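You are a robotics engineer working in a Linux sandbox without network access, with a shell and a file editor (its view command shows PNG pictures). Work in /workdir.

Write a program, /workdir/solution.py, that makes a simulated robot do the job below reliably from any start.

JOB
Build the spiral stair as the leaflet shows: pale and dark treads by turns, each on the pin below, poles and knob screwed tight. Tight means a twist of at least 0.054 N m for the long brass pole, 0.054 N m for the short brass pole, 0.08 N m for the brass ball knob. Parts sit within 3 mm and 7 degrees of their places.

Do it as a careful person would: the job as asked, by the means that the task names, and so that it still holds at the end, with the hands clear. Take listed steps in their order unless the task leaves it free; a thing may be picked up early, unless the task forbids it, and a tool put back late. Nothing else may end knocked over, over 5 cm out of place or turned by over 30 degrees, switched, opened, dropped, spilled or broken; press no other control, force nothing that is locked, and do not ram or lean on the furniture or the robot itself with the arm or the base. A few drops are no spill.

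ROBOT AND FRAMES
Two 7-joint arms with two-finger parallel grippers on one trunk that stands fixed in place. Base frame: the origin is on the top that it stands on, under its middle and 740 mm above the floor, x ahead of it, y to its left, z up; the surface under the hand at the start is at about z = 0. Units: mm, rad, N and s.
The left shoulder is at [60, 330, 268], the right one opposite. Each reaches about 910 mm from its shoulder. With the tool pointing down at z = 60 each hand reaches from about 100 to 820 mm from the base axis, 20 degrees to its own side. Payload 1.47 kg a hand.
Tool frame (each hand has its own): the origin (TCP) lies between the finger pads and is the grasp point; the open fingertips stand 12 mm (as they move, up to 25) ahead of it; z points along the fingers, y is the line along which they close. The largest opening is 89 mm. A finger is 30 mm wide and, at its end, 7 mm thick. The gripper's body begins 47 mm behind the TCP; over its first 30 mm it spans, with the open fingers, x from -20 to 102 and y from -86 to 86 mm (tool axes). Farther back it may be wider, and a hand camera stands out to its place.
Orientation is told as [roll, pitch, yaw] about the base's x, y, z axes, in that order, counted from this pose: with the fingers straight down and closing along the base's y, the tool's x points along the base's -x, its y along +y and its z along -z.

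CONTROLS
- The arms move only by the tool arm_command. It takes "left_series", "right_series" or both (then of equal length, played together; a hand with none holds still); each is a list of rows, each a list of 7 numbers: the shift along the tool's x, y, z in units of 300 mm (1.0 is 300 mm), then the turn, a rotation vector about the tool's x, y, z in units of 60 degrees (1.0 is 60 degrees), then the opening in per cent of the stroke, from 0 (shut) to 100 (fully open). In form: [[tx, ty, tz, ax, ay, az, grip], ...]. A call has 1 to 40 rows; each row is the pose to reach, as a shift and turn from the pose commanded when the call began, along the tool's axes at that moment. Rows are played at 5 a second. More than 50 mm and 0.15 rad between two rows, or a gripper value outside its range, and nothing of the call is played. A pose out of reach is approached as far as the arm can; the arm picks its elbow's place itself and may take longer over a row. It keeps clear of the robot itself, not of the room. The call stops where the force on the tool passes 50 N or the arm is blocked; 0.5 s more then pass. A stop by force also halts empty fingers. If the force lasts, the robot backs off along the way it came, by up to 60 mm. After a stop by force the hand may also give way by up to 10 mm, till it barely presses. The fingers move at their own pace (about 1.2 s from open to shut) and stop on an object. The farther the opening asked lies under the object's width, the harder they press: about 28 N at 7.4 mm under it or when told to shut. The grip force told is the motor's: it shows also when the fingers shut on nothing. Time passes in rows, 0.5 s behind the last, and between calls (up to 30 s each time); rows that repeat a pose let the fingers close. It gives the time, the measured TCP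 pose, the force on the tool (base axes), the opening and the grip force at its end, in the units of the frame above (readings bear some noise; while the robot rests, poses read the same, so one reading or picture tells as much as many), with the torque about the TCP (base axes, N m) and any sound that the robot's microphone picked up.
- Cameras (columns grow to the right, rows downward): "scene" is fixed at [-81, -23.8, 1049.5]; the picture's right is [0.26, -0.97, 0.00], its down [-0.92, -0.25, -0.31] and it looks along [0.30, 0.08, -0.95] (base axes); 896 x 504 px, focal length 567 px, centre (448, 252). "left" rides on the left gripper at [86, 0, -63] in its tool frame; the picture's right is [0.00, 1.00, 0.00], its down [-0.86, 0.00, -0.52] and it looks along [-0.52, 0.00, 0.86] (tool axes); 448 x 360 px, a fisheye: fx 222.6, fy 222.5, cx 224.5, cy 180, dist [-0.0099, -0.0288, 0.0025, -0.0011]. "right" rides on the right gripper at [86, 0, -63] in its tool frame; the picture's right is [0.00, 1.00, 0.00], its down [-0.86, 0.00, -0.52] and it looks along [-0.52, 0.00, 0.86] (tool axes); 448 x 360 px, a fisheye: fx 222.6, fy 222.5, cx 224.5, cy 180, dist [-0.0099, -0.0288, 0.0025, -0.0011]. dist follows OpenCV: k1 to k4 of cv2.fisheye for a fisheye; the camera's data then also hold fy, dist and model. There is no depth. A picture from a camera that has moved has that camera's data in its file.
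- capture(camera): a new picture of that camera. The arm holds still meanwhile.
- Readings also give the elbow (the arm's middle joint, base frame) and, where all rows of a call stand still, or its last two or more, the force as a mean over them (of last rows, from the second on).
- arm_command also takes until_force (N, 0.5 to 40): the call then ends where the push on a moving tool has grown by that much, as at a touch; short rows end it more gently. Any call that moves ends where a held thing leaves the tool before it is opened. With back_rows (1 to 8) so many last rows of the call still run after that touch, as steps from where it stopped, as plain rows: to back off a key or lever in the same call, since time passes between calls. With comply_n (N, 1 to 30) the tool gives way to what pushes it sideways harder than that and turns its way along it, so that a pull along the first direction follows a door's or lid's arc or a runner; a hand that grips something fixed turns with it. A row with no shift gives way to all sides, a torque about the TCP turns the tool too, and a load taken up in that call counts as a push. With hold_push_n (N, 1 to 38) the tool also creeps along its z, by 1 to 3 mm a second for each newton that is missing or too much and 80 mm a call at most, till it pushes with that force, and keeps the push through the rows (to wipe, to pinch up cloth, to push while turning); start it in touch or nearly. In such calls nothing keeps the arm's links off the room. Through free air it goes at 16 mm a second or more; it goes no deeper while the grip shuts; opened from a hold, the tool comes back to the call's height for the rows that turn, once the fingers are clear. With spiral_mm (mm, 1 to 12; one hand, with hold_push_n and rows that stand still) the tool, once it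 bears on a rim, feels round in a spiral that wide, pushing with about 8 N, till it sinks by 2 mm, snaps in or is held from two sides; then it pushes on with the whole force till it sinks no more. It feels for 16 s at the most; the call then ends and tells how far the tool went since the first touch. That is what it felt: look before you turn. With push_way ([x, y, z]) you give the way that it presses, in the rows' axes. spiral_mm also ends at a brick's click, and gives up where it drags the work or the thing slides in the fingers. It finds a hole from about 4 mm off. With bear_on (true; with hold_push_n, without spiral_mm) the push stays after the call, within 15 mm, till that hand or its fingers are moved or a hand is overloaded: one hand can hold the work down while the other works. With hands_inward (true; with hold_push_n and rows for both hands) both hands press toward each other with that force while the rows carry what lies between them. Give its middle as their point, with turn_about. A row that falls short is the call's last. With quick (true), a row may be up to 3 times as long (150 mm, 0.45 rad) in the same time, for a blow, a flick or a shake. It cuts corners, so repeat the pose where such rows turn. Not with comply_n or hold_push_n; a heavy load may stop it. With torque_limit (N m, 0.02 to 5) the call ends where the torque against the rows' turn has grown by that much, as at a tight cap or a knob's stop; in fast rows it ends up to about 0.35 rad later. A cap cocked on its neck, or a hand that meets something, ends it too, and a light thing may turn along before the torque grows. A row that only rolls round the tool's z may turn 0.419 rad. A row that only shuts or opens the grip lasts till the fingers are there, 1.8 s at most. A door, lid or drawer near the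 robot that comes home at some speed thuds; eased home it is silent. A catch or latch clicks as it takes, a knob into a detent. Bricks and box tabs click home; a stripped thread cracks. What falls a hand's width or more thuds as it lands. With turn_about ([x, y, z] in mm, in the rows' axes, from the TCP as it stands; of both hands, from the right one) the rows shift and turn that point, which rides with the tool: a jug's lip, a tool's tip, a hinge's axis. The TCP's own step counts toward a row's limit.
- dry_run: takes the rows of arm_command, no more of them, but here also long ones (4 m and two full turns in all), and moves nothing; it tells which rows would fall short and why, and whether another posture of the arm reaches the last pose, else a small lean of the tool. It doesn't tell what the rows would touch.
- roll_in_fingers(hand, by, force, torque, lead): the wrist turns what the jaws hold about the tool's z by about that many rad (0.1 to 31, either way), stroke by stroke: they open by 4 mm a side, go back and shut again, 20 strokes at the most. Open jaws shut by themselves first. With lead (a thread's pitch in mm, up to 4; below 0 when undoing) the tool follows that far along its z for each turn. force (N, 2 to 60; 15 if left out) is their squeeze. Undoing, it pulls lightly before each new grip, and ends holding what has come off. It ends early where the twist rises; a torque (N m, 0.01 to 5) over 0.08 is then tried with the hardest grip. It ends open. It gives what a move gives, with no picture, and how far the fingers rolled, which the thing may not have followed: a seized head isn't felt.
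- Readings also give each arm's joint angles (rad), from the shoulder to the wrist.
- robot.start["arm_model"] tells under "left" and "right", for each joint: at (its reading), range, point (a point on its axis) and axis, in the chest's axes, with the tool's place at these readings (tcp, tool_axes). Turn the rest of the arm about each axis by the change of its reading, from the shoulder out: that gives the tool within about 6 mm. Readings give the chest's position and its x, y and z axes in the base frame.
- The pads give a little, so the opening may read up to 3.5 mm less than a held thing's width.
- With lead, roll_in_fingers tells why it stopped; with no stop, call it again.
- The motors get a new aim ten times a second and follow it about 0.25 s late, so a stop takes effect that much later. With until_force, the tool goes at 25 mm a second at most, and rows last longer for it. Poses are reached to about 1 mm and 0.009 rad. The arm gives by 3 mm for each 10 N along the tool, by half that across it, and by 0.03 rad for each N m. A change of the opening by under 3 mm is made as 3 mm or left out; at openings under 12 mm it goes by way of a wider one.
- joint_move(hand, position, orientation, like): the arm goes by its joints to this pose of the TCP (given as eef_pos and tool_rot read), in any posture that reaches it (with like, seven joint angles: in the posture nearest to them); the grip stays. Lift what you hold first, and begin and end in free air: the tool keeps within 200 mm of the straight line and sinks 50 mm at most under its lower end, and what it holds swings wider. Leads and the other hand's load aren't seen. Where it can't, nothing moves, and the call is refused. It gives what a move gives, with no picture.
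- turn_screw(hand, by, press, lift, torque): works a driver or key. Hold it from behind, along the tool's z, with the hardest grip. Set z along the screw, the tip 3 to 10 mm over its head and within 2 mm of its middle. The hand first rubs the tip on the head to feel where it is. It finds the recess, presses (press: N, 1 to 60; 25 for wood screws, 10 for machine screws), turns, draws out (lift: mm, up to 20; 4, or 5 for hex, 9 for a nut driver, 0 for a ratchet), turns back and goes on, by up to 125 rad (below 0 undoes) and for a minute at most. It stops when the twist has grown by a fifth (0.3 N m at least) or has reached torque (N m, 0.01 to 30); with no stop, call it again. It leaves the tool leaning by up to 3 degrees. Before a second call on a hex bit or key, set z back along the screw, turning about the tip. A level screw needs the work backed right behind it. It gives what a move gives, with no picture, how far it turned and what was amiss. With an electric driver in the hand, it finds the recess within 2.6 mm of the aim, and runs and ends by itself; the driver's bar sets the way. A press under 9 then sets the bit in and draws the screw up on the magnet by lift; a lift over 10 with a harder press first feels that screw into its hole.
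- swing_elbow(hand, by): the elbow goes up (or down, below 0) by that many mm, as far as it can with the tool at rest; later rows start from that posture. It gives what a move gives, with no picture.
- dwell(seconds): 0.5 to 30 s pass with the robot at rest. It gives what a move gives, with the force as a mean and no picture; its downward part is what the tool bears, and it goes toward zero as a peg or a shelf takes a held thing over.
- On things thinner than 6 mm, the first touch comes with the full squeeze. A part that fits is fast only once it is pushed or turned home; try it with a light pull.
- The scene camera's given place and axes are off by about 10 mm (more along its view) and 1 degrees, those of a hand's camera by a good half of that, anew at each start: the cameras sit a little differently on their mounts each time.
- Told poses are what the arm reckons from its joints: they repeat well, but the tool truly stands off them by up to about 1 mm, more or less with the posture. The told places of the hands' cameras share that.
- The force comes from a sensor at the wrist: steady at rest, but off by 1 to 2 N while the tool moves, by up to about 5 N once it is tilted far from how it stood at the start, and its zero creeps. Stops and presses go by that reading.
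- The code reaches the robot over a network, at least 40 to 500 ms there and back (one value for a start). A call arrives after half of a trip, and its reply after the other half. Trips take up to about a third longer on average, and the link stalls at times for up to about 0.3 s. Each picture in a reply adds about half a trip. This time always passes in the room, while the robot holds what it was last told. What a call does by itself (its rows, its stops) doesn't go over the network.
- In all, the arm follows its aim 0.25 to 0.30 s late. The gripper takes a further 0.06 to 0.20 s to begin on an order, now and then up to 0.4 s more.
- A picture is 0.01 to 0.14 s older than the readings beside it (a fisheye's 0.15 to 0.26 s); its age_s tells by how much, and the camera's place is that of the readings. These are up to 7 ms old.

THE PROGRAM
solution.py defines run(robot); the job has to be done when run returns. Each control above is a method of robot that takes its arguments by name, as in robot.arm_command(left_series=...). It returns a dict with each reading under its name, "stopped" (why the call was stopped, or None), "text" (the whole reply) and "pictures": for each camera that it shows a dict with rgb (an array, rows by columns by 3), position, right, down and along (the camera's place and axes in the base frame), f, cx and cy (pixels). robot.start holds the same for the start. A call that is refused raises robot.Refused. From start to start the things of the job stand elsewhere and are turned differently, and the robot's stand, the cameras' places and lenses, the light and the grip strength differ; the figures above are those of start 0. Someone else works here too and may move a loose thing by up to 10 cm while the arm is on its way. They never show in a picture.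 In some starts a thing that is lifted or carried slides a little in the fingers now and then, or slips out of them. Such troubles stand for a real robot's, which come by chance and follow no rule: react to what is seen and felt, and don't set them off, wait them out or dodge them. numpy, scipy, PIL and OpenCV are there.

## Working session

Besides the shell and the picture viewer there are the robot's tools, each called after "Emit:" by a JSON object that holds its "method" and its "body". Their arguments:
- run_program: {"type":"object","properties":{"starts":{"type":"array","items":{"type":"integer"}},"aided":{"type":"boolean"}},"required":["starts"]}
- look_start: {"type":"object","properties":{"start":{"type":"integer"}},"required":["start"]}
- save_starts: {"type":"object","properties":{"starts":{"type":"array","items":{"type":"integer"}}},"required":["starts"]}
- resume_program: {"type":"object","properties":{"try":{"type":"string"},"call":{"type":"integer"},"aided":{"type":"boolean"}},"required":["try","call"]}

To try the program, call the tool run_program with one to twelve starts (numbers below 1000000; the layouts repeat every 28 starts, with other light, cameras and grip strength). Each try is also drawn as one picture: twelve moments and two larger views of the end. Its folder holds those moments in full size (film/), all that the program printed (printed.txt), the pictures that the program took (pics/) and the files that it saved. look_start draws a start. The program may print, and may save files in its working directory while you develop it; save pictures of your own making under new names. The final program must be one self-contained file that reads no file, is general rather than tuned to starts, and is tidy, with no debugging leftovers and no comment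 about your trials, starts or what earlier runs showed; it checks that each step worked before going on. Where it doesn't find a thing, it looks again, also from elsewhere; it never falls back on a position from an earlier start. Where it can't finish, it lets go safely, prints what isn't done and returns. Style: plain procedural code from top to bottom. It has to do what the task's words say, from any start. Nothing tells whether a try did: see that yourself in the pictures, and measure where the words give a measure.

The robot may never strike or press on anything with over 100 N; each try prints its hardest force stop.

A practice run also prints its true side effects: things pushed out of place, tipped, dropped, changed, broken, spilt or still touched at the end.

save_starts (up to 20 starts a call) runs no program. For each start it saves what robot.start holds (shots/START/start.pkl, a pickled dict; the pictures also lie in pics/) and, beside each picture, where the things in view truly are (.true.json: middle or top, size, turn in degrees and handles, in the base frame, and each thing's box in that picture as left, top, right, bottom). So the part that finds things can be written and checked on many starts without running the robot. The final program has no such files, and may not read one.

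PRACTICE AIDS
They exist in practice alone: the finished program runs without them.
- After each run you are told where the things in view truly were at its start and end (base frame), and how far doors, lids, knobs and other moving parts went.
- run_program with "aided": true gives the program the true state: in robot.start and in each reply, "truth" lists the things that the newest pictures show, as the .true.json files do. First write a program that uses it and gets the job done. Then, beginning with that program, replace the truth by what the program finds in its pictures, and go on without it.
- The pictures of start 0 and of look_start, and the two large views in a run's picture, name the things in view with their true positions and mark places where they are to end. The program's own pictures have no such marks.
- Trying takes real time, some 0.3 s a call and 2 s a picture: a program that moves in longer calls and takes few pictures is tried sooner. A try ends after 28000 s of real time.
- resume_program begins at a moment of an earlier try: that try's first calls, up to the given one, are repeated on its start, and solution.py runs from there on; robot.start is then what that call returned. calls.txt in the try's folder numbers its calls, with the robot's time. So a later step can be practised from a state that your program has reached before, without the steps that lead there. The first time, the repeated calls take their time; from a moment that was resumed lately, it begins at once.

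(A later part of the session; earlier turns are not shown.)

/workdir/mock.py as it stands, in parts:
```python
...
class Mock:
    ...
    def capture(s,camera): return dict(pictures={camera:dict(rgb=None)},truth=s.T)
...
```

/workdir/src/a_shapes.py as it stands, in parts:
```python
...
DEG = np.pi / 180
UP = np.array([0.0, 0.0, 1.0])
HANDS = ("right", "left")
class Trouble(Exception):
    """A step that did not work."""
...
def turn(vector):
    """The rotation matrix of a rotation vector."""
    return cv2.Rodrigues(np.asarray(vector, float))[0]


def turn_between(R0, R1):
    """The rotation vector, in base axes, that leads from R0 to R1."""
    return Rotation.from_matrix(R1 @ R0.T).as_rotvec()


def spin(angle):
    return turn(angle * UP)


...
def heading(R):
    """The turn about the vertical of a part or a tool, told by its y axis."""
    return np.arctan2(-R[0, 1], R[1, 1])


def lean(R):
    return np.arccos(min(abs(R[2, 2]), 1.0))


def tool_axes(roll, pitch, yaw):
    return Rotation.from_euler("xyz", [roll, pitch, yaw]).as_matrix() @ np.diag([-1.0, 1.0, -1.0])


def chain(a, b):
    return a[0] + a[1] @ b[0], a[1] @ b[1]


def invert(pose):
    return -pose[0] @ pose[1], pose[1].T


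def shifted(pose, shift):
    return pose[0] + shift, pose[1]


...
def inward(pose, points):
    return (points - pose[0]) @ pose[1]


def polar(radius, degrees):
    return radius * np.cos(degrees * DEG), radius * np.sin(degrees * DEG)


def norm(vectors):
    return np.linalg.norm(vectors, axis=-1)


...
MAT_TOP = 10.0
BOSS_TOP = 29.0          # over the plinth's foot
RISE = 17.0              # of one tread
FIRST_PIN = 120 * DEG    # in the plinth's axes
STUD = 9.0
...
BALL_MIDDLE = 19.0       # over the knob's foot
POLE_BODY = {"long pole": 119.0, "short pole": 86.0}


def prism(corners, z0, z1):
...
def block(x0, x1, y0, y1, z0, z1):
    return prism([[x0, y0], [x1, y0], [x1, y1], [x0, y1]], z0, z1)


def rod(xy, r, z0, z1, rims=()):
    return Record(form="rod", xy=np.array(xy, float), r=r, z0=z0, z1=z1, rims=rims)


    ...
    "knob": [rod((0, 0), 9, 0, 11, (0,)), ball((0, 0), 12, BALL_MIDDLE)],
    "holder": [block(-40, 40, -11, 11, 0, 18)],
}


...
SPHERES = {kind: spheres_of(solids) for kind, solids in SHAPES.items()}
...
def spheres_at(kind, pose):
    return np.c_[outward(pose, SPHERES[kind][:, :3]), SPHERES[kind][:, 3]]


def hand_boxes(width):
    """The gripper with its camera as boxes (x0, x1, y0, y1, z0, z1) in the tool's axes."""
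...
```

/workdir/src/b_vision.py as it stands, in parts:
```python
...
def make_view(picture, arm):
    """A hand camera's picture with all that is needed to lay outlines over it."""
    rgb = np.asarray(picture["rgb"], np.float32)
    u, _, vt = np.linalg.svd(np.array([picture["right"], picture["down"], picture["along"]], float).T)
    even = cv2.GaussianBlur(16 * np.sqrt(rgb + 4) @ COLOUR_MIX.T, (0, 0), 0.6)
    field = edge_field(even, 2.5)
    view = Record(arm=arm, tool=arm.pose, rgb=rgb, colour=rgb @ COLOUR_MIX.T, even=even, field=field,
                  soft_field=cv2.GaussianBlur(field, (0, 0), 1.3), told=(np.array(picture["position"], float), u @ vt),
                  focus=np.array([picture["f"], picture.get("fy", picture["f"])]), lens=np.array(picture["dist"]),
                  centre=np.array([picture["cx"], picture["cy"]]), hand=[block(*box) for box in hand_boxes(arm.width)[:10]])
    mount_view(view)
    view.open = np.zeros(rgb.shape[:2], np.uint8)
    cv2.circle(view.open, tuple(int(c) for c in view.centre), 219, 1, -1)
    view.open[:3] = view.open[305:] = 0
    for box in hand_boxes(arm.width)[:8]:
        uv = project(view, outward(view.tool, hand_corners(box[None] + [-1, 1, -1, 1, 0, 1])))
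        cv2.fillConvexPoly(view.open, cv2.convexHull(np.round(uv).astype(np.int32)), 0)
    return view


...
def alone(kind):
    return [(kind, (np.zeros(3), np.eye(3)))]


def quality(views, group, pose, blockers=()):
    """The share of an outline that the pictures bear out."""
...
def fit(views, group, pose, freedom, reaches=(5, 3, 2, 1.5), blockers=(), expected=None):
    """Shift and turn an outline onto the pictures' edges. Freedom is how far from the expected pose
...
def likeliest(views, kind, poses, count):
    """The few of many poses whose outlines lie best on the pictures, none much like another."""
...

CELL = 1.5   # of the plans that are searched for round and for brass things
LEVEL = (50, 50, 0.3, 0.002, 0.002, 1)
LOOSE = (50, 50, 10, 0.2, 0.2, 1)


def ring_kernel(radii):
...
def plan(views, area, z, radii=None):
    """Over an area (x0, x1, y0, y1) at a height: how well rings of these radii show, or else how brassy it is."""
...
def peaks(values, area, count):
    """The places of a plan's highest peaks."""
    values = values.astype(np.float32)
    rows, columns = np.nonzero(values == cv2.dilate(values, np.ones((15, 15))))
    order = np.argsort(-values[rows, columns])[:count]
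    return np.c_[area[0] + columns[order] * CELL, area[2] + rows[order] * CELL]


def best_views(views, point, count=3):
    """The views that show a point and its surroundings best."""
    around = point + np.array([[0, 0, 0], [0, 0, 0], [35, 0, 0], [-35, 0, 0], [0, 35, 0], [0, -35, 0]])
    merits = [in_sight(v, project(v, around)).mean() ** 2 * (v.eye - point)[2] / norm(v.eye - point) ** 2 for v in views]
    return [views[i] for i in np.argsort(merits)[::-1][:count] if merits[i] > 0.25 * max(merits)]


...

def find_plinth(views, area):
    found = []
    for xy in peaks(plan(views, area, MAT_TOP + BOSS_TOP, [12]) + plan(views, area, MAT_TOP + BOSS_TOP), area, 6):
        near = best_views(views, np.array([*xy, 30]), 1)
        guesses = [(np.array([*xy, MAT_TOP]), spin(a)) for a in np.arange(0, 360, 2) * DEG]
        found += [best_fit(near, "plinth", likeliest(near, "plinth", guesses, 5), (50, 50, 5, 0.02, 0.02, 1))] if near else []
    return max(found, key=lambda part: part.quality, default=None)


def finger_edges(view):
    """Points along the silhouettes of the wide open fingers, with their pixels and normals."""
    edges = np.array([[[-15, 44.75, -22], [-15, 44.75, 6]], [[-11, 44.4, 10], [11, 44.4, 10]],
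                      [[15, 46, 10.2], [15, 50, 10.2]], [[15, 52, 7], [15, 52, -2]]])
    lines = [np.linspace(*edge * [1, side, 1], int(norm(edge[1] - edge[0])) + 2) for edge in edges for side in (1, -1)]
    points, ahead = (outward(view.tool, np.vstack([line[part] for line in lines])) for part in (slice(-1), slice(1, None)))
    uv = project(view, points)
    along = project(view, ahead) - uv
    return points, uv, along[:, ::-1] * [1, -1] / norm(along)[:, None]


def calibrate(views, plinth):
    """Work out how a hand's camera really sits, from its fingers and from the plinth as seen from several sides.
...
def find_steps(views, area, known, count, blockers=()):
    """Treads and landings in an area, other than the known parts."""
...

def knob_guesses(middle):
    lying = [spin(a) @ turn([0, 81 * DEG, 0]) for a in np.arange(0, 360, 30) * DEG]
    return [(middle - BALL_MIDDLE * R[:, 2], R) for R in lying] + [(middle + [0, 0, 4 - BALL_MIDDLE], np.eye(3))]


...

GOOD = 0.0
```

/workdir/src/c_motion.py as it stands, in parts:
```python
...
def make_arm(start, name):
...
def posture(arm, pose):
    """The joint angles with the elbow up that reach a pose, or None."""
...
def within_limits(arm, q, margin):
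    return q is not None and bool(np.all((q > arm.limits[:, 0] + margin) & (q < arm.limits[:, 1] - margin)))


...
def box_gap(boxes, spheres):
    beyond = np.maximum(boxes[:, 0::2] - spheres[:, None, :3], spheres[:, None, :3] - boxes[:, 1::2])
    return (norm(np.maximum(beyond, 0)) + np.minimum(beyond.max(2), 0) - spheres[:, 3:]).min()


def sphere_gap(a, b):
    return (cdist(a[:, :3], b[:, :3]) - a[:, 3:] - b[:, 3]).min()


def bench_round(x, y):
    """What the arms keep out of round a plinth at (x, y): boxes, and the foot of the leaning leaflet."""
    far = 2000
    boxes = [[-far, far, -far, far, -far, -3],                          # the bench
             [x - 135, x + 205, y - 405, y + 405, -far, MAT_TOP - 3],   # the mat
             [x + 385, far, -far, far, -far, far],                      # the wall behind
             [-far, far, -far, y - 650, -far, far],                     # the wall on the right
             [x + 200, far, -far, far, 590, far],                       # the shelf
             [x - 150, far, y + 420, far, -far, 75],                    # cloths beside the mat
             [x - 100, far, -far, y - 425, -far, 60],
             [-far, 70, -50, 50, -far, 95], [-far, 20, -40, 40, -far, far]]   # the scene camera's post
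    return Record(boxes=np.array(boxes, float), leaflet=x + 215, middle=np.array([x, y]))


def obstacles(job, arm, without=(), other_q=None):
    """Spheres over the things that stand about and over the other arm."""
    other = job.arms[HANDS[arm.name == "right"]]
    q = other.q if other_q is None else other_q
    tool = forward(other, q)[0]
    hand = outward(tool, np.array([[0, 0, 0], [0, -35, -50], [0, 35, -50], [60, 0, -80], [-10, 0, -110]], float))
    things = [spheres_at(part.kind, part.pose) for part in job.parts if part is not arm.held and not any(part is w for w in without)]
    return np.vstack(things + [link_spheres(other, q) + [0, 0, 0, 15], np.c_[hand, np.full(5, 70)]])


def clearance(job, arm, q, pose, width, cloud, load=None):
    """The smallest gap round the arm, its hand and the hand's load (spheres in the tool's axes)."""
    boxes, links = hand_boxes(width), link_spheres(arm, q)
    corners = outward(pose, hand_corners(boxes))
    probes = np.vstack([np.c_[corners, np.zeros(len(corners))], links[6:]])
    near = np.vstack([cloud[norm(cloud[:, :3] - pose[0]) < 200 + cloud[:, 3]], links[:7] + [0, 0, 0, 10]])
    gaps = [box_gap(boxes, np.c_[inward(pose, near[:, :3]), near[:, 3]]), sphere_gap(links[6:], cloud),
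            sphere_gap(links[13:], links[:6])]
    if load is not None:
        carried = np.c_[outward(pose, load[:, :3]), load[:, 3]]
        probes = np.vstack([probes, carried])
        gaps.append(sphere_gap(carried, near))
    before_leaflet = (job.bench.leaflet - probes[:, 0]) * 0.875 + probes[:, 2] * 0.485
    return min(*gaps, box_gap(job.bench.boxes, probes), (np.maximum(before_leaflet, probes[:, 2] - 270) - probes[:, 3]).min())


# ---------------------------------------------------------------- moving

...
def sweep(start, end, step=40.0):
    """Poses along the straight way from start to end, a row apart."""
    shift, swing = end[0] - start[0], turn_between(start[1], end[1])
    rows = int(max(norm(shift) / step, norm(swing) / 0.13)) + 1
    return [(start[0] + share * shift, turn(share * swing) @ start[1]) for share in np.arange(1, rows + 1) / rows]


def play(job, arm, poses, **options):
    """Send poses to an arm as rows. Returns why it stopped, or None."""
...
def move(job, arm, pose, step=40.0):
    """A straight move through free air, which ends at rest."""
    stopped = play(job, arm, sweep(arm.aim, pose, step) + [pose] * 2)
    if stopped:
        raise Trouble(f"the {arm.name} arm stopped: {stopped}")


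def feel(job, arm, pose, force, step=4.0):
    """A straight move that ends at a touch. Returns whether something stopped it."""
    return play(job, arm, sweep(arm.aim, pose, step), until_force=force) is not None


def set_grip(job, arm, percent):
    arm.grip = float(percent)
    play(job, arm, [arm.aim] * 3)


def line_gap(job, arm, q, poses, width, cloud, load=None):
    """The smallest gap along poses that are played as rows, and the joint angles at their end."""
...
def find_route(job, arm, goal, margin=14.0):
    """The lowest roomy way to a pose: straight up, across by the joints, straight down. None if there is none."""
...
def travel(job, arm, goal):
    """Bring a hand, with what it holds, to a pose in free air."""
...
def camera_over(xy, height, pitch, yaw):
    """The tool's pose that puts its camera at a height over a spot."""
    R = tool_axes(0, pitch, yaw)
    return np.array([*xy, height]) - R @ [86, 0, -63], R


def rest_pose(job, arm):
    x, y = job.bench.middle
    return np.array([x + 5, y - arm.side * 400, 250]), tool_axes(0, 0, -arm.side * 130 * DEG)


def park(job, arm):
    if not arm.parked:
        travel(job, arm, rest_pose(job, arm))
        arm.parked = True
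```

```bash
cd /workdir; python - <<'E'
import re
p='src/a_shapes.py'; s=open(p).read()
s=s.replace('''    "holder": [block(-40, 40, -11, 11, 0, 18)],
''','''    "holder": [block(-40, 40, -11, 11, 0, 18)],
    "boss": [rod((0, 0), 12, 16.7, BOSS_TOP, (16.7, BOSS_TOP)), rod((0, 0), 3, BOSS_TOP, 37.4, (37.4,))],
''')
s=s.replace('''POLE_BODY = {"long pole": 119.0, "short pole": 86.0}
''','''POLE_BODY = {"long pole": 119.0, "short pole": 86.0}
WEDGE = {"tread": 15 * DEG, "landing": 35 * DEG}   # the middle of a step's plate
''')
open(p,'w').write(s)

p='src/b_vision.py'; s=open(p).read()
s=s.replace(''',
                  centre=np.array([picture["cx"], picture["cy"]]), hand=[block(*box) for box in hand_boxes(arm.width)[:10]])''',''',
                  centre=np.array([picture["cx"], picture["cy"]]))''')
s=s.replace('''

GOOD = 0.0''','\n')
s=s.replace('''CELL = 1.5   # of''','''GOOD = 0.5   # the quality at which an outline counts as found
CELL = 1.5   # of''')
a=s.index('def find_plinth'); b=s.index('def finger_edges')
s=s[:a]+'''def find_stair(views, area, group):
    """The plinth with what has been built on it: its pose and its quality."""
    top = MAT_TOP + BOSS_TOP + RISE * sum(kind in WEDGE for kind, _ in group)
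    found = [(None, 0.0)]
    for xy in peaks(plan(views, area, top, [12]) + plan(views, area, top), area, 6):
        near = best_views(views, np.array([*xy, 30]), 1)
        guesses = [(np.array([*xy, MAT_TOP]), spin(a)) for a in np.arange(0, 360, 2) * DEG]
        for guess in likeliest(near, "plinth", guesses, 5) if near else ():
            pose = fit(near, group, guess, (50, 50, 5, 0.02, 0.02, 1))
            found.append((pose, quality(near, group, pose)))
    return max(found, key=lambda entry: entry[1])


'''+s[b:]
a=s.index('def knob_guesses')
s=s[:a]+'''def knob_at(views, middle, blockers=()):
    """The knob, standing or lying, whose ball is about here."""
    turns = [np.eye(3)] + [spin(a) @ KNOB_LYING for a in np.arange(0, 360, 20) * DEG]
    return best_fit(views, "knob", [(middle - BALL_MIDDLE * R[:, 2], R) for R in turns], (8, 8, 6, 0.002, 0.002, 0.3), blockers)


def find_knob(views, area, known, blockers=()):
    found = []
    for xy in peaks(plan(views, area, 21) + plan(views, area, 21, [12]), area, 8):
        middle = np.array([*xy, 21])
        near = best_views(views, middle)
        if near and all(sphere_gap(spheres_at(part.kind, part.pose), np.array([[*middle, 0]])) > 3 for part in known):
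            found.append(knob_at(near, middle, blockers))
    return max(found, key=lambda part: part.quality, default=None)


def find_pole(views, area, kind, known, blockers=()):
    found = []
    for xy in peaks(np.min([plan(views, area, z) for z in (45, 65, 85)], 0), area, 10):
        foot = np.array([*xy, MAT_TOP])
        near = best_views(views, foot + 70 * UP, 4)
        if near and all(norm(xy - part.pose[0][:2]) > 15 for part in known):
            guesses = [(foot + [*shift, 0], np.eye(3)) for shift in ((0, 0), (4, 0), (-4, 0), (0, 4), (0, -4))]
            found.append(best_fit(near, kind, guesses, (8, 8, 1, 0.005, 0.005, 0.001), blockers))
    return max(found, key=lambda part: part.quality, default=None)
'''
s=s.replace('''LOOSE = (50, 50, 10, 0.2, 0.2, 1)
''','''LOOSE = (50, 50, 10, 0.2, 0.2, 1)
KNOB_LYING = turn([0, 81 * DEG, 0])
''')
open(p,'w').write(s)

p='src/c_motion.py'; s=open(p).read()
s=s.replace('[x - 150, far, y + 420, far, -far, 75], ','[x - 150, far, y + 450, far, -far, 75], ')
s=s.replace('''    other = job.arms[HANDS[arm.name == "right"]]
''','''    other = partner(job, arm)
''')
s=s.replace('''def obstacles(job''','''def partner(job, arm):
    return job.arms[HANDS[arm.name == "right"]]


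def obstacles(job''')
s=s.replace('''    before_leaflet = (job.bench.leaflet - probes[:, 0]) * 0.875 + probes[:, 2] * 0.485
    return min(*gaps, box_gap(job.bench.boxes, probes), (np.maximum(before_leaflet, probes[:, 2] - 270) - probes[:, 3]).min())
''','''    before_leaflet = (job.bench.leaflet - probes[:, 0]) * 0.875 + probes[:, 2] * 0.485
    gaps.append((np.maximum(before_leaflet, probes[:, 2] - 270) - probes[:, 3]).min())
    probes[:len(corners), 2] += 8 * (inward(pose, corners)[:, 2] > 0)   # the fingertips may come close to the bench
    return min(*gaps, box_gap(job.bench.boxes, probes))
''')
open(p,'w').write(s)
E
cat > src/d_job.py <<'E'
# ---------------------------------------------------------------- taking stock

# Where the cameras look from: ahead of the plinth, out to the arm's own side, height, pitch, turn in degrees.
CLOSE_TOUR = [(-70, 0, 230, 0.1, 20), (80, 20, 250, 0.2, 180)]
WIDE_TOUR = {"left": [(0, -40, 300, 0.4, 100), (-20, 220, 310, 0.2, 60), (60, 330, 310, 0.3, 120)],
             "right": [(20, -30, 320, 0.3, 80), (20, 160, 310, 0.3, 100), (0, 310, 310, 0.3, 90)]}


def look(job, arm):
    return make_view(job.robot.capture(camera=arm.name)["pictures"][arm.name], arm)


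def tour(job, arm, stops):
    """Pictures from these stops, or from higher up where something is in the way."""
    views = []
    set_grip(job, arm, 100)
    for ahead, out, height, pitch, degrees in stops:
        for more in (0, 50, 100):
            pose = camera_over(job.bench.middle + [ahead, -arm.side * out], height + more, pitch, -arm.side * degrees * DEG)
            if find_route(job, arm, pose):
                travel(job, arm, pose)
                views.append(look(job, arm))
                break
    return views


def stair(job):
    return [(part.kind, part.place) for part in job.built]


def set_stair(job, pose):
    for part in job.built:
        part.pose = chain((np.array([*pose[0][:2], MAT_TOP]), spin(heading(pose[1]))), part.place)


def outlines(parts):
    return [(part.kind, part.pose) for part in parts]


def find_bench(job):
    """Find the plinth, learn how the hand cameras sit, and return the pictures taken meanwhile."""
    right, left = job.arms["right"], job.arms["left"]
    views = tour(job, right, [(0, 90, 330, 0.3, 90)]) + tour(job, left, [(0, 140, 330, 0.3, 90)])
    pose, mark = find_stair(views, (150, 480, -300, 130), stair(job))
    for stop in ((-40, 170, 330, 0.3, 60), (0, 30, 330, 0.3, 110)):
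        if mark < GOOD:
            pose, mark = find_stair(tour(job, right, [stop]), (120, 520, -340, 170), stair(job))
    if mark < GOOD:
        raise Trouble("the plinth is not to be seen")
    job.bench = bench_round(*pose[0][:2])
    set_stair(job, pose)
    for arm in (left, right):
        park(job, partner(job, arm))
        views += tour(job, arm, WIDE_TOUR[arm.name][::-1] + CLOSE_TOUR)
        set_stair(job, calibrate([view for view in views if view.arm is arm], job.built[0].pose))
    return views


def take_stock(job, views):
    """Find the stair and the parts that are still to go on it. Returns whether all of them were found."""
    x, y = job.bench.middle
    area, wanted = (x - 230, x + 260, y - 470, y + 470), [step.kind for step in job.steps]
    pose = job.built[0].pose
    near = best_views(views, pose[0])
    pose = fit(near, stair(job), pose, LEVEL)
    if quality(near, stair(job), pose) < 0.4:
        pose, mark = find_stair(views, (x - 160, x + 160, y - 200, y + 200), stair(job))
        if mark < 0.4:
            return False
    set_stair(job, pose)
    blockers = outlines(job.built)
    job.loose = find_steps(views, area, job.built, len(wanted) + 10, blockers)
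    for kind in POLE_BODY:
        pole = kind in wanted and find_pole(views, area, kind, job.built + job.loose, blockers)
        job.loose += [pole] if pole and pole.quality > 0.35 else []
    knob = find_knob(views, area, job.built + job.loose, blockers)
    job.loose += [knob] if knob and knob.quality > GOOD else []
    feet = [part.pose[0] for part in job.loose if part.kind in POLE_BODY]
    if len(feet) == 2:
        job.fixtures = [Record(kind="holder", pose=((feet[0] + feet[1]) / 2, spin(np.arctan2(*(feet[0] - feet[1])[1::-1]))))]
    treads = sorted((part for part in job.loose if part.kind == "tread"), key=lambda part: -part.brightness)
    for rank, part in enumerate(treads):
        complete = len(treads) == wanted.count("tread")
        part.pale = rank < sum(step.pale for step in job.steps) if complete else part.brightness > 1.15
    return sorted(part.kind for part in job.loose) == sorted(wanted)


def survey(job):
    """Look over the whole mat, and again from elsewhere while a part is missing."""
    views = []
    for ahead, out, degrees in ((0, 0, 0), (-50, 45, -30), (45, -45, 30)):
        for arm in sorted(job.arms.values(), key=lambda arm: arm.parked):
            park(job, partner(job, arm))
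            views += tour(job, arm, np.array(WIDE_TOUR[arm.name]) + [ahead, out, 0, 0, degrees])
        if take_stock(job, views):
            return


# ---------------------------------------------------------------- choosing how to hold a part

OPENING = 45   # per cent, round a part
HOVER = 75.0


def grip_of(spot, pitch, yaw, between):
    """The tool's pose in a part's axes that has a spot of the part at a point between the fingers."""
    R = tool_axes(0, pitch * DEG, yaw * DEG)
    return np.array([0, 0, spot]) - R @ between, R


def grips(kind, to_mount):
    """Ways to hold a part, each with a mark against it. A step is mounted with the hand leaning back,
    so that the pole passes between the palm and the camera."""
    if kind in WEDGE:
        back = WEDGE[kind] / DEG - 180
        found = [(abs(aside) / 6, grip_of(9.5, 26, back + aside, [4, 0, 25])) for aside in range(-45, 46, 15)]
        upright = [(0, grip_of(8.5, 0, back + side + aside, [0, 0, 25])) for side in (0, 180) for aside in (-40, -20, 0, 20, 40)]
        return found if to_mount else found + upright
    if kind in POLE_BODY:
        return [(0, grip_of(POLE_BODY[kind] - 9, 0, yaw, [0, 0, 0])) for yaw in range(0, 360, 30)]
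    found = [(0, grip_of(BALL_MIDDLE, 0, yaw, [0, 0, 15])) for yaw in range(0, 360, 30)]
    slanting = [(abs(pitch - 53) / 3, grip_of(BALL_MIDDLE, pitch, 180, [0, 0, 18])) for pitch in (48, 53, 58, 81)]
    return found if to_mount else found + slanting + [(9, grip_of(BALL_MIDDLE, -81, 0, [0, 0, 18]))]


def room(job, arm, tool, rise, cloud):
    """The smallest gap round an open hand that comes straight down on a pose."""
    if tool[1][2, 2] > -0.5:
        return -np.inf
    over = shifted(tool, rise * UP)
    q = posture(arm, over)
    if not within_limits(arm, q, 0.2):
        return -np.inf
    return line_gap(job, arm, q, sweep(over, tool, 30), OPENING * 0.89, cloud)[0]


def others(job, arm, part):
    """What a hand has to keep clear of while it moves a part, with the other arm at rest."""
    other = partner(job, arm)
    return obstacles(job, arm, [part] + [p for p in job.built if p.kind in POLE_BODY], posture(other, rest_pose(job, other)))


def holds_at(job, part, pose, to_mount):
    """The holds that have room to take a part from a pose, the best first."""
    found = []
    for arm in job.arms.values():
        cloud = others(job, arm, part)
        for mark, grip in grips(part.kind, to_mount):
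            tool = chain(pose, grip)
            gap = room(job, arm, tool, HOVER, cloud)
            if gap > 4:
                merit = min(gap, 12) - mark - norm(tool[0] - arm.points[0]) / 100
                found.append(Record(arm=arm, grip=grip, cloud=cloud, merit=merit))
    return sorted(found, key=lambda hold: -hold.merit)


def first_that_fits(job, holds, goals, rise):
    """The first hold that has room to bring its part to one of these poses, with that pose."""
    for hold in holds:
        for goal in goals:
            if room(job, hold.arm, chain(goal, hold.grip), rise, hold.cloud) > 5:
                return Record(arm=hold.arm, grip=hold.grip, goal=goal)
    return None


def free_spots(job, part, count=5):
    """Places on the mat with the most room round them."""
    cloud = np.vstack([spheres_at(p.kind, p.pose) for p in job.built + job.loose + job.fixtures if p is not part])
    spots = np.array([[*(job.bench.middle + [x, y]), MAT_TOP] for x in range(-40, 111, 15) for y in range(-330, 331, 15)])
    merits = np.minimum((cdist(spots[:, :2], cloud[:, :2]) - cloud[:, 3]).min(1), 110) - norm(spots - part.pose[0]) / 25
    found = []
    for _ in range(count):
        found.append(spots[merits.argmax()])
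        merits[norm(spots - found[-1]) < 70] = -np.inf
    return found, cloud


def resting_places(job, part):
    """Poses in which a part can be put down on the mat, clear of the rest."""
    spots, cloud = free_spots(job, part)
    middle = np.array([*SPHERES[part.kind][:, :2].mean(0), 0])
    turns = [spin(a) for a in np.arange(0, 360, 45) * DEG]
    poses = [(spot - R @ middle, R) for spot in spots for R in turns]
    if part.kind == "knob":
        poses += [(spot + 9 * UP, R @ KNOB_LYING) for spot in spots for R in turns]
    return [pose for pose in poses if sphere_gap(spheres_at(part.kind, pose), cloud) > 8]


def seats(job, step):
    """The poses in which a part can go on the stair; a round one can go on at any turn."""
    p, R = chain(job.built[0].pose, step.place)
    return [(p, R)] if step.kind in WEDGE else [(p, spin(a)) for a in np.arange(0, 360, 30) * DEG]


def tip_height(job):
    """How high the topmost stud's tip stands."""
    return MAT_TOP + BOSS_TOP + STUD + sum(POLE_BODY.get(part.kind, 0) for part in job.built)


def next_move(job, step, part, pose, detours):
    """The first move of a way to get a part from a pose on to the stair, putting it down so many times between."""
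    if not detours:
        goals = seats(job, step)
        if step.kind not in WEDGE and lean(pose[1]) > 0.3:
            return None
        return first_that_fits(job, holds_at(job, part, pose, True), goals, tip_height(job) + 40 - goals[0][0][2])
    holds = holds_at(job, part, pose, False) if step.kind not in POLE_BODY else []
    for place in resting_places(job, part) if holds else ():
        found = first_that_fits(job, holds, [place], HOVER)
        if found and next_move(job, step, part, place, detours - 1):
            return found
    return None


def choose(job, step):
    """The part to take for a step, the move to make with it, and whether that move ends on the stair."""
    parts = [part for part in job.loose if part.kind == step.kind and (step.kind != "tread" or part.pale == step.pale)]
    parts.sort(key=lambda part: norm(part.pose[0] - job.built[0].pose[0]))
    for detours in range(3):
        for part in parts:
            found = next_move(job, step, part, part.pose, detours)
            if found:
                return part, found, detours == 0
    raise Trouble("no hand has room to take it" if parts else "it is not to be seen")


# ---------------------------------------------------------------- taking and putting down

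def check_hold(arm):
    if abs(arm.width - (12 if arm.held.kind in POLE_BODY else 24)) > 3.5:
        arm.held = None
        raise Trouble("it is not in the fingers")


def height_over(arm, tool):
    return arm.pose[0][2] - tool[0][2]


def rise(job, arm, by):
    move(job, arm, shifted(arm.aim, by * UP), 20)


def pick_up(job, arm, part, grip):
    park(job, partner(job, arm))
    arm.grip = OPENING
    travel(job, arm, shifted(chain(part.pose, grip), HOVER * UP))
    views, blockers = [look(job, arm)], outlines(p for p in job.built + job.loose + job.fixtures if p is not part)
    freedom = (20, 20, 1, 0.03, 0.03, 0.3) if part.kind in WEDGE else (20, 20, 0.3, 0.002, 0.002, 0.3)
    guesses = [shifted(part.pose, [dx, dy, 0]) for dx, dy in ((0, 0), (3, 0), (-3, 0), (0, 3), (0, -3))]
    seen = best_fit(views, part.kind, guesses, freedom, blockers)
    if seen.quality < (0.35 if part.kind in POLE_BODY else 0.45):
        raise Trouble("it is no longer where it was")
    part.pose = seen.pose
    tool = chain(part.pose, grip)
    move(job, arm, shifted(tool, (HOVER - 5) * UP))
    if feel(job, arm, shifted(tool, 8 * UP), 6) or feel(job, arm, tool, 5, 1.5):
        if height_over(arm, tool) > 3:
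            raise Trouble("something is in the fingers' way")
        rise(job, arm, 1.5)
    set_grip(job, arm, 0)
    arm.held, arm.in_hand = part, chain(invert(arm.pose), part.pose)
    check_hold(arm)
    rise(job, arm, HOVER)
    check_hold(arm)


def see_load(job, arm, view):
    """Measure how the held part sits in the fingers, where it may have slid."""
    check_hold(arm)
    kind, guesses = arm.held.kind, []
    pinch = np.array([0, 0, 0 if kind in POLE_BODY else 18])
    for slide, pitch in ((0, 0), (3, 0), (6, 0), (0, 0.1), (0, -0.1), (0, 0.2), (0, -0.2)):
        R = turn([0, pitch * (0.3 if kind in POLE_BODY else 1), 0])
        guesses.append(chain(view.tool, chain((pinch - R @ pinch + slide * UP, R), arm.in_hand)))
    freedom = (3, 3, 3, 0.1, 0.1, 0.1) if kind in WEDGE else (1, 1, 1, 0.01, 0.01, 0.01)
    seen = best_fit([view], kind, guesses, freedom)
    if seen.quality < 0.35:
        raise Trouble("it cannot be made out in the fingers")
    arm.in_hand = chain(invert(view.tool), seen.pose)
    return seen.pose


def let_go(job, arm, by):
    arm.held.pose, arm.held = chain(arm.pose, arm.in_hand), None
    set_grip(job, arm, OPENING)
    rise(job, arm, by)


def put_down(job, arm, pose):
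    travel(job, arm, shifted(chain(pose, invert(arm.in_hand)), HOVER * UP))
    see_load(job, arm, look(job, arm))
    tool = chain(pose, invert(arm.in_hand))
    move(job, arm, shifted(tool, (HOVER - 5) * UP))
    if not feel(job, arm, shifted(tool, 6 * UP), 6):
        feel(job, arm, shifted(tool, -3 * UP), 4, 1.0)
    if height_over(arm, tool) > 4:
        raise Trouble("something lies where it was to be put down")
    let_go(job, arm, HOVER)


# ---------------------------------------------------------------- building

PROBES = [(0, 0)] + [polar(size, a) for size, count in ((1.1, 6), (2.2, 12)) for a in np.arange(count) * 360 / count]
TIGHT = {"long pole": 0.085, "short pole": 0.085, "knob": 0.125}   # N m, half as much again as is asked


def line_up(job, arm, step, seat):
    """Hold the part beside the stair's top, and measure both in one picture. Returns the tool's pose with the
    part seated, and the height of the part's foot that clears the stair."""
    tops = np.vstack([spheres_at(part.kind, part.pose) for part in job.built])
    clear = max(tip_height(job) + 10, (tops[:, 2] + tops[:, 3]).max() + 6 if step.kind in WEDGE else 0)
    tool = chain(seat, invert(arm.in_hand))
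    toward_camera = tool[1][:, 0] * [1, 1, 0] / norm(tool[1][:2, 0])
    travel(job, arm, shifted(tool, toward_camera * (42 if step.kind in WEDGE else -22) + (clear - seat[0][2]) * UP))
    view = look(job, arm)
    load = see_load(job, arm, view)
    blockers = [(step.kind, load)]
    pose = fit([view], stair(job), job.built[0].pose, LEVEL, blockers=blockers)
    if quality([view], stair(job), pose, blockers) < 0.3:
        raise Trouble("the stair is no longer where it was")
    set_stair(job, pose)
    top = [part for part in job.built if part.kind not in WEDGE][-1]
    blockers += outlines(part for part in job.built if part is not top)
    axis = fit([view], alone(top.kind.replace("plinth", "boss")), top.pose, (2, 2, 0.01, 1e-4, 1e-4, 1e-4), (3, 2, 1.5), blockers)
    R = seats(job, step)[0][1] if step.kind in WEDGE else turn(np.cross(load[1][:, 2], UP)) @ load[1]
    return chain((np.array([*axis[0][:2], seat[0][2]]), R), invert(arm.in_hand)), clear


def enter(job, arm, tool, rim):
    """Lower the part past a rim that lies this high over its seat, trying round about if it catches there.
    Returns the tool's pose with the part seated."""
    for probe in PROBES:
        aim = shifted(tool, [*probe, 0])
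        move(job, arm, shifted(aim, (rim + 3) * UP), 10)
        feel(job, arm, shifted(aim, (rim - 5) * UP), 5, 1.0)
        check_hold(arm)
        if height_over(arm, aim) < rim - 2.5:
            return aim
        rise(job, arm, 3)
    raise Trouble("it does not go on")


def thread_on(job, arm, tool):
    """Slide a step down the pole and on to the pin below."""
    rim = tip_height(job) - STUD - chain(tool, arm.in_hand)[0][2]
    if feel(job, arm, shifted(tool, (rim + 3) * UP), 6, 2.5):
        raise Trouble("it does not go over the stud")
    tool = enter(job, arm, tool, rim)
    hub = chain(tool, arm.in_hand)[0]
    if feel(job, arm, shifted(tool, 8 * UP), 9) and height_over(arm, tool) > 10:
        raise Trouble("it sticks on the pole")
    for aside in (0, 2, -2, 4, -4):
        aim = chain((hub, spin(aside * DEG)), shifted(tool, -hub))
        move(job, arm, shifted(aim, 8 * UP), 5)
        feel(job, arm, shifted(aim, -3 * UP), 6, 1.0)
        check_hold(arm)
        if height_over(arm, tool) < 1.6:
            return
    raise Trouble("it does not go down on its pin")


def mean_twist(job, arm):
    return np.mean([take_readings(job, job.robot.dwell(seconds=0.5)) and arm.moment[2] for _ in range(5)])


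def screw_on(job, arm, tool):
    """Set a pole or the knob on the stud below, run it down and tighten it."""
    kind = arm.held.kind
    enter(job, arm, tool, STUD)
    for _ in range(5):
        reply = take_readings(job, job.robot.roll_in_fingers(hand=arm.name, by=31, force=20, torque=0.07, lead=1.0))
        arm.aim, arm.grip = arm.pose, arm.width / 0.89
        if reply["stopped"]:
            break
    if "twist" not in (reply["stopped"] or ""):
        raise Trouble("the thread does not take")
    middle = arm.aim[0], arm.aim[1] @ turn([0, 0, np.clip(-arm.side * arm.q[6], -1, 1)])
    move(job, arm, middle)
    slack = mean_twist(job, arm)
    set_grip(job, arm, 0)
    for _ in range(12):
        play(job, arm, [(arm.aim[0], arm.aim[1] @ turn([0, 0, 3 * DEG]))] * 2)
        if mean_twist(job, arm) - slack > TIGHT[kind]:
            return


def mount(job, arm, step, seat):
    part = arm.held
    tool, clear = line_up(job, arm, step, seat)
    move(job, arm, shifted(tool, (clear - seat[0][2]) * UP))
    (thread_on if step.kind in WEDGE else screw_on)(job, arm, tool)
    let_go(job, arm, clear - seat[0][2] + (15 if step.kind in WEDGE else 45))
    job.loose = [other for other in job.loose if other is not part]
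    job.built.append(Record(kind=step.kind, place=step.place, pose=seats(job, step)[0]))


def do_step(job, step):
    for _ in range(4):
        part, way, final = choose(job, step)
        pick_up(job, way.arm, part, way.grip)
        if final:
            return mount(job, way.arm, step, way.goal)
        put_down(job, way.arm, way.goal)
    raise Trouble("it does not come to lie so that it can be mounted")


def leaflet():
    """The steps in their order, each with its place in the plinth's axes."""
    def entry(name, kind, height, angle=0.0, pale=False):
        return Record(name=name, kind=kind, pale=pale, place=((BOSS_TOP + height) * UP, spin(angle)))

    treads = [entry(f"tread {k + 1}", "tread", k * RISE, FIRST_PIN + k * 30 * DEG, k % 2 == 0) for k in range(11)]
    return ([entry("long pole", "long pole", 0)] + treads[:7] + [entry("short pole", "short pole", POLE_BODY["long pole"])] + treads[7:]
            + [entry("landing", "landing", 11 * RISE, FIRST_PIN + 330 * DEG), entry("knob", "knob", sum(POLE_BODY.values()))])


def run(robot):
    nowhere = np.zeros(3), np.eye(3)
    job = Record(robot=robot, arms={name: make_arm(robot.start, name) for name in HANDS}, bench=bench_round(320, 0),
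                 built=[Record(kind="plinth", place=nowhere, pose=shifted(nowhere, [320, 0, MAT_TOP]))], loose=[], fixtures=[], steps=leaflet())
    take_readings(job, robot.start)
    for arm in job.arms.values():
        arm.aim = arm.pose
    if not take_stock(job, find_bench(job)):
        survey(job)
    while job.steps:
        do_step(job, job.steps[0])
        print(job.steps.pop(0).name, "is on")
    for arm in sorted(job.arms.values(), key=lambda arm: arm.parked):
        park(job, arm)
E
sed -i 's/for part in job.parts if part is not arm.held and not any(part is w for w in without)\]/for part in job.built + job.loose + job.fixtures\n              if not any(part is left_out for left_out in (arm.held, *without))]/' src/c_motion.py
cat > t_debug.py <<'E'


# ======== development wrapper
import pickle as _pk, time as _tm, traceback as _tb, functools as _ft, copy as _cp
_LOG=[]; _J=[None]; _T={}
def _r(a,n=1): return np.round(np.array(a,float),n).tolist()
def _ps(p): return f"{_r(p[0])} y{heading(p[1])/DEG:.1f} l{lean(p[1])/DEG:.1f}"
def _state(job):
    f=lambda L:[dict(p.__dict__) for p in L]
    return dict(built=f(job.built),loose=f(job.loose),fixtures=f(job.fixtures),nsteps=len(job.steps),bench=job.bench.middle,
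      arms={h:{k:(v if k!='held' else (v and v.kind)) for k,v in a.__dict__.items()} for h,a in job.arms.items()})
class _Rob:
    def __init__(s,r): s.r=r; s.n=0; s.start=r.start; s.Refused=r.Refused; s.last=r.start
    def __getattr__(s,k):
        def f(**kw):
            s.n+=1; rep=getattr(s.r,k)(**kw); s.last=rep
            if k=='capture':
                pic=dict(rep['pictures'][kw['camera']]); pic['rgb']=np.array(pic['rgb'])
                _LOG.append(dict(n=s.n,hand=kw['camera'],pic=pic,truth=rep.get('truth'),state=_cp.deepcopy(_state(_J[0])),where=[x.name for x in _tb.extract_stack()[-6:-1]]))
            if k=='roll_in_fingers' or 'spiral_mm' in kw or (rep.get('stopped') and 'until_force' not in kw):
                print('   ',s.n,k,[l[:230] for l in rep['text'].split('\n') if not l.startswith(('left_','right_','chest'))])
            snd=[l for l in rep.get('text','').split('\n') if 'sound' in l.lower() or 'heard' in l.lower()]
            if snd: print('    SOUND',s.n,k,snd)
            return rep
        return f
def _wrap(name,after):
    f=globals()[name]
    @_ft.wraps(f)
    def g(*a,**k):
        before=_cp.deepcopy(a[1].in_hand) if name=='see_load' else _tm.process_time()
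        r=f(*a,**k); s=after(r,before,*a,**k)
        if s: print(f'  [{_J[0].robot.n}] {name}',s)
        return r
    globals()[name]=g
_take=take_readings
def take_readings(job,reply):
    _J[0]=job; return _take(job,reply)
_Q=[]
_bf=best_fit
def best_fit(*a,**k):
    r=_bf(*a,**k); _Q.append(r.quality); return r
_wrap('take_stock',lambda r,t,job,v: f"{r} {len(v)}v {_tm.process_time()-t:.0f}s stair {_ps(job.built[0].pose)} "+' '.join(f"{p.kind[:3]}{p.quality:.2f}"+(f"/{p.brightness:.1f}" if p.kind=='tread' else '') for p in job.loose))
_wrap('choose',lambda r,t,job,st: f"{st.name}: {_ps(r[0].pose)} {r[1].arm.name} grip y{heading(r[1].grip[1])/DEG:.0f} l{lean(r[1].grip[1])/DEG:.0f} final {r[2]} {_tm.process_time()-t:.1f}s"+('' if r[2] else ' to '+_ps(r[1].goal)))
_wrap('pick_up',lambda r,t,job,arm,part,grip: f"{_ps(part.pose)} q{_Q[-1]:.2f} w{arm.width}")
_wrap('see_load',lambda r,b,job,arm,view: f"q{_Q[-1]:.2f} d{_r(arm.in_hand[0]-b[0])} r{_r(turn_between(b[1],arm.in_hand[1])/DEG)} w{arm.width}")
_wrap('line_up',lambda r,t,job,arm,st,seat: f"stair {_ps(job.built[0].pose)} axis {_r(chain(r[0],arm.in_hand)[0])} tool {_ps(r[0])}")
_wrap('feel',lambda r,t,job,arm,pose,force,step=4: (f"{r} off {_r(arm.pose[0]-pose[0])} F{_r(arm.force)} w{arm.width}" if r or step<=1 else None))
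_wrap('mean_twist',lambda r,t,job,arm: f"{r:.3f} yaw {heading(arm.pose[1])/DEG:.0f} z {arm.pose[0][2]} q7 {arm.q[6]} F{_r(arm.force)}")
_run=run
def run(robot):
    t=_tm.time(); rob=_Rob(robot)
    try: _run(rob)
    except Exception: print(_tb.format_exc()[-900:])
    print('calls',rob.n,'real',round(_tm.time()-t),'robot',rob.last.get('time'))
    _pk.dump(_LOG,open('log.pkl','wb'))
E
cat > build.sh <<'E'
#!/bin/bash
cd /workdir; (for f in a_shapes b_vision c_motion d_job; do cat src/$f.py; echo; echo; done) | python -c "
import sys,re; print(re.sub(r'\n{4,}','\n\n\n',sys.stdin.read()).rstrip())" > final.py
if [ "$1" = final ]; then cp final.py solution.py; else cat final.py t_debug.py $1 > solution.py; fi; python -m pyflakes solution.py 2>/dev/null; python -c "import ast;ast.parse(open('solution.py').read())"
E
chmod +x build.sh; ./build.sh
```

```text
(no output)
```

Emit:
{"method": "run_program", "body": {"starts": [0], "aided": true}}

```text
start 0: the program ran to its end; ended at 335 s after 169 calls; force stops 0; side effects: none; picture: runs/020_start0/film.png
truly, at the start (base frame, mm): pale maple tread middle [206.0, -242.0, 42.0], turned 114.0 degrees; dark walnut tread middle [172.0, 109.0, 32.0], turned -132.0 degrees; pale maple tread middle [361.0, -122.0, 42.0], turned -15.0 degrees; dark walnut tread middle [458.0, 249.0, 42.0], turned -130.0 degrees; pale maple tread middle [459.0, 124.0, 42.0], turned -74.0 degrees; dark walnut tread middle [171.0, -36.0, 34.0], turned 62.0 degrees; pale maple tread middle [256.0, 278.0, 42.0], turned -15.0 degrees; dark walnut tread middle [337.0, -240.0, 42.0], turned -6.0 degrees; pale maple tread middle [466.0, -122.0, 42.0], turned -15.0 degrees; dark walnut tread middle [345.0, 296.0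, 42.0], turned 88.0 degrees; pale maple tread middle [351.0, 179.0, 42.0], turned -152.0 degrees; railed landing middle [471.0, -233.0, 45.0], turned -143.0 degrees; long brass pole middle [438.0, 365.0, 74.0], turned 90.0 degrees; short brass pole middle [382.0, 365.0, 58.0], turned 90.0 degrees; brass ball knob middle [308.0, 386.0, 21.0], turned -80.0 degrees; teal t-shirt middle [304.0, 545.0, 34.0], its own corners (two of the hem, then the upper outer ends) [[373.0, 545.0, 2.0], [316.0, 545.0, 1.0], [275.0, 639.0, 1.0], [363.0, 463.0, 5.0]], the middle of its top edge [213.0, 550.0, 2.0], 21% lying open
truly, at the end (base frame, mm): pale maple tread middle [206.0, -242.0, 42.0], turned 114.0 degrees; dark walnut tread middle [172.0, 109.0, 32.0], turned -132.0 degrees; pale maple tread middle [296.0, 37.0, 71.0], turned 120.0 degrees; dark walnut tread middle [458.0, 249.0, 42.0], turned -130.0 degrees; pale maple tread middle [459.0, 124.0, 42.0], turned -74.0 degrees; dark walnut tread middle [171.0, -36.0, 34.0], turned 62.0 degrees; pale maple tread middle [256.0, 278.0, 42.0], turned -15.0 degrees; dark walnut tread middle [337.0, -240.0, 42.0], turned -6.0 degrees; pale maple tread middle [466.0, -122.0, 42.0], turned -15.0 degrees; dark walnut tread middle [345.0, 296.0, 42.0], turned 88.0 degrees; pale maple tread middle [351.0, 179.0, 42.0], turned -153.0 degrees; railed landing middle [471.0, -233.0, 45.0], turned -143.0 degrees; long brass pole middle [324.0, 21.0, 103.0], turned 83.0 degrees; short brass pole middle [382.0, 365.0, 58.0], turned 90.0 degrees; brass ball knob middle [306.0, 385.0, 21.0], turned -130.0 degrees; slate plinth middle [324.0, 21.0, 29.0], turned -90.0 degrees
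74/1.5 tre0.73/0.5 lan0.70 tre0.66/0.9 tre0.64/0.6 lon0.52 sho0.47 kno0.62
  [59] choose long pole: [436.8, 366.0, 9.5] y-0.0 l0.1 left grip y30 l0 final True 0.1s
  [72] pick_up [437.1, 364.7, 9.4] y0.3 l0.1 q0.57 w12.1
  [76] see_load q0.62 d[-0.7, -0.4, -0.2] r[0.0, 0.2, 0.0] w12.1
  [76] line_up stair [323.9, 20.0, 10.0] y0.3 l0.0 axis [323.6, 19.9, 39.0] tool [322.7, 19.6, 148.6] y30.2 l0.2
  [79] feel False off [0.1, 0.0, -0.1] F[1.7, -0.3, -1.2] w12.1
    80 roll_in_fingers ['time: 184.3', 'fingers rolled: 16.581', 'strokes: 6']
    81 roll_in_fingers ['time: 208.0', 'fingers rolled: 1.902', 'strokes: 3', 'stopped: the twist at the wrist rose to the torque asked for']
  [87] mean_twist -0.008 yaw 132 z 147.0 q7 -0.009 F[0.3, -0.2, 0.1]
  [94] mean_twist 0.066 yaw 129 z 147.0 q7 -0.059 F[0.1, -0.5, 0.1]
  [100] mean_twist 0.006 yaw 126 z 147.0 q7 -0.113 F[0.0, -0.2, 0.1]
  [106] mean_twist 0.034 yaw 123 z 147.3 q7 -0.166 F[0.2, -1.1, 0.2]
  [112] mean_twist 0.044 yaw 121 z 147.3 q7 -0.213 F[0.0, -1.1, 0.2]
  [118] mean_twist 0.016 yaw 117 z 147.3 q7 -0.269 F[0.1, -1.1, 0.1]
  [124] mean_twist 0.076 yaw 114 z 147.3 q7 -0.321 F[1.2, -2.9, 0.0]
  [130] mean_twist 0.078 yaw 111 z 147.3 q7 -0.368 F[0.8, -2.9, 0.3]
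long pole is on
  [132] choose tread 1: [329.9, -131.0, 10.8] y-14.6 l0.8 right grip y-165 l26 final True 0.1s
  [144] pick_up [329.9, -131.0, 10.3] y-14.7 l0.3 q0.80 w24.0
  [151] see_load q0.88 d[-2.3, -1.0, 0.0] r[-0.9, -6.5, -0.4] w24.0
  [151] line_up stair [324.5, 19.8, 10.0] y0.2 l0.0 axis [324.3, 19.9, 39.0] tool [336.3, 9.3, 69.0] y-44.7 l32.6
  [155] feel False off [-0.3, -0.4, -0.3] F[0.2, -0.4, -1.1] w24.0
  [158] feel True off [-0.4, -0.2, 2.4] F[0.3, -0.5, -0.1] w24.0
tread 1 is on
  [160] choose tread 2: [181.7, -69.6, 2.1] y60.7 l19.5 left grip y-135 l26 final True 0.0s
  [169] feel True off [-0.4, -0.0, 37.2] F[-0.4, -0.1, 0.5] w40.0
Traceback (most recent call last):
  File "solution.py", line 1343, in run
    try: _run(rob)
         ~~~~^^^^^
  File "solution.py", line 1288, in run
    do_step(job, job.steps[0])
    ~~~~~~~^^^^^^^^^^^^^^^^^^^
  File "solution.py", line 1261, in do_step
    pick_up(job, way.arm, part, way.grip)
    ~~~~~~~^^^^^^^^^^^^^^^^^^^^^^^^^^^^^^
  File "solution.py", line 1322, in g
    r=f(*a,**k); s=after(r,before,*a,**k)
  File "solution.py", line 1119, in pick_up
    raise Trouble("something is in the fingers' way")
<run_path>.Trouble: something is in the fingers' way

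calls 169 real 275 robot 334.7
```

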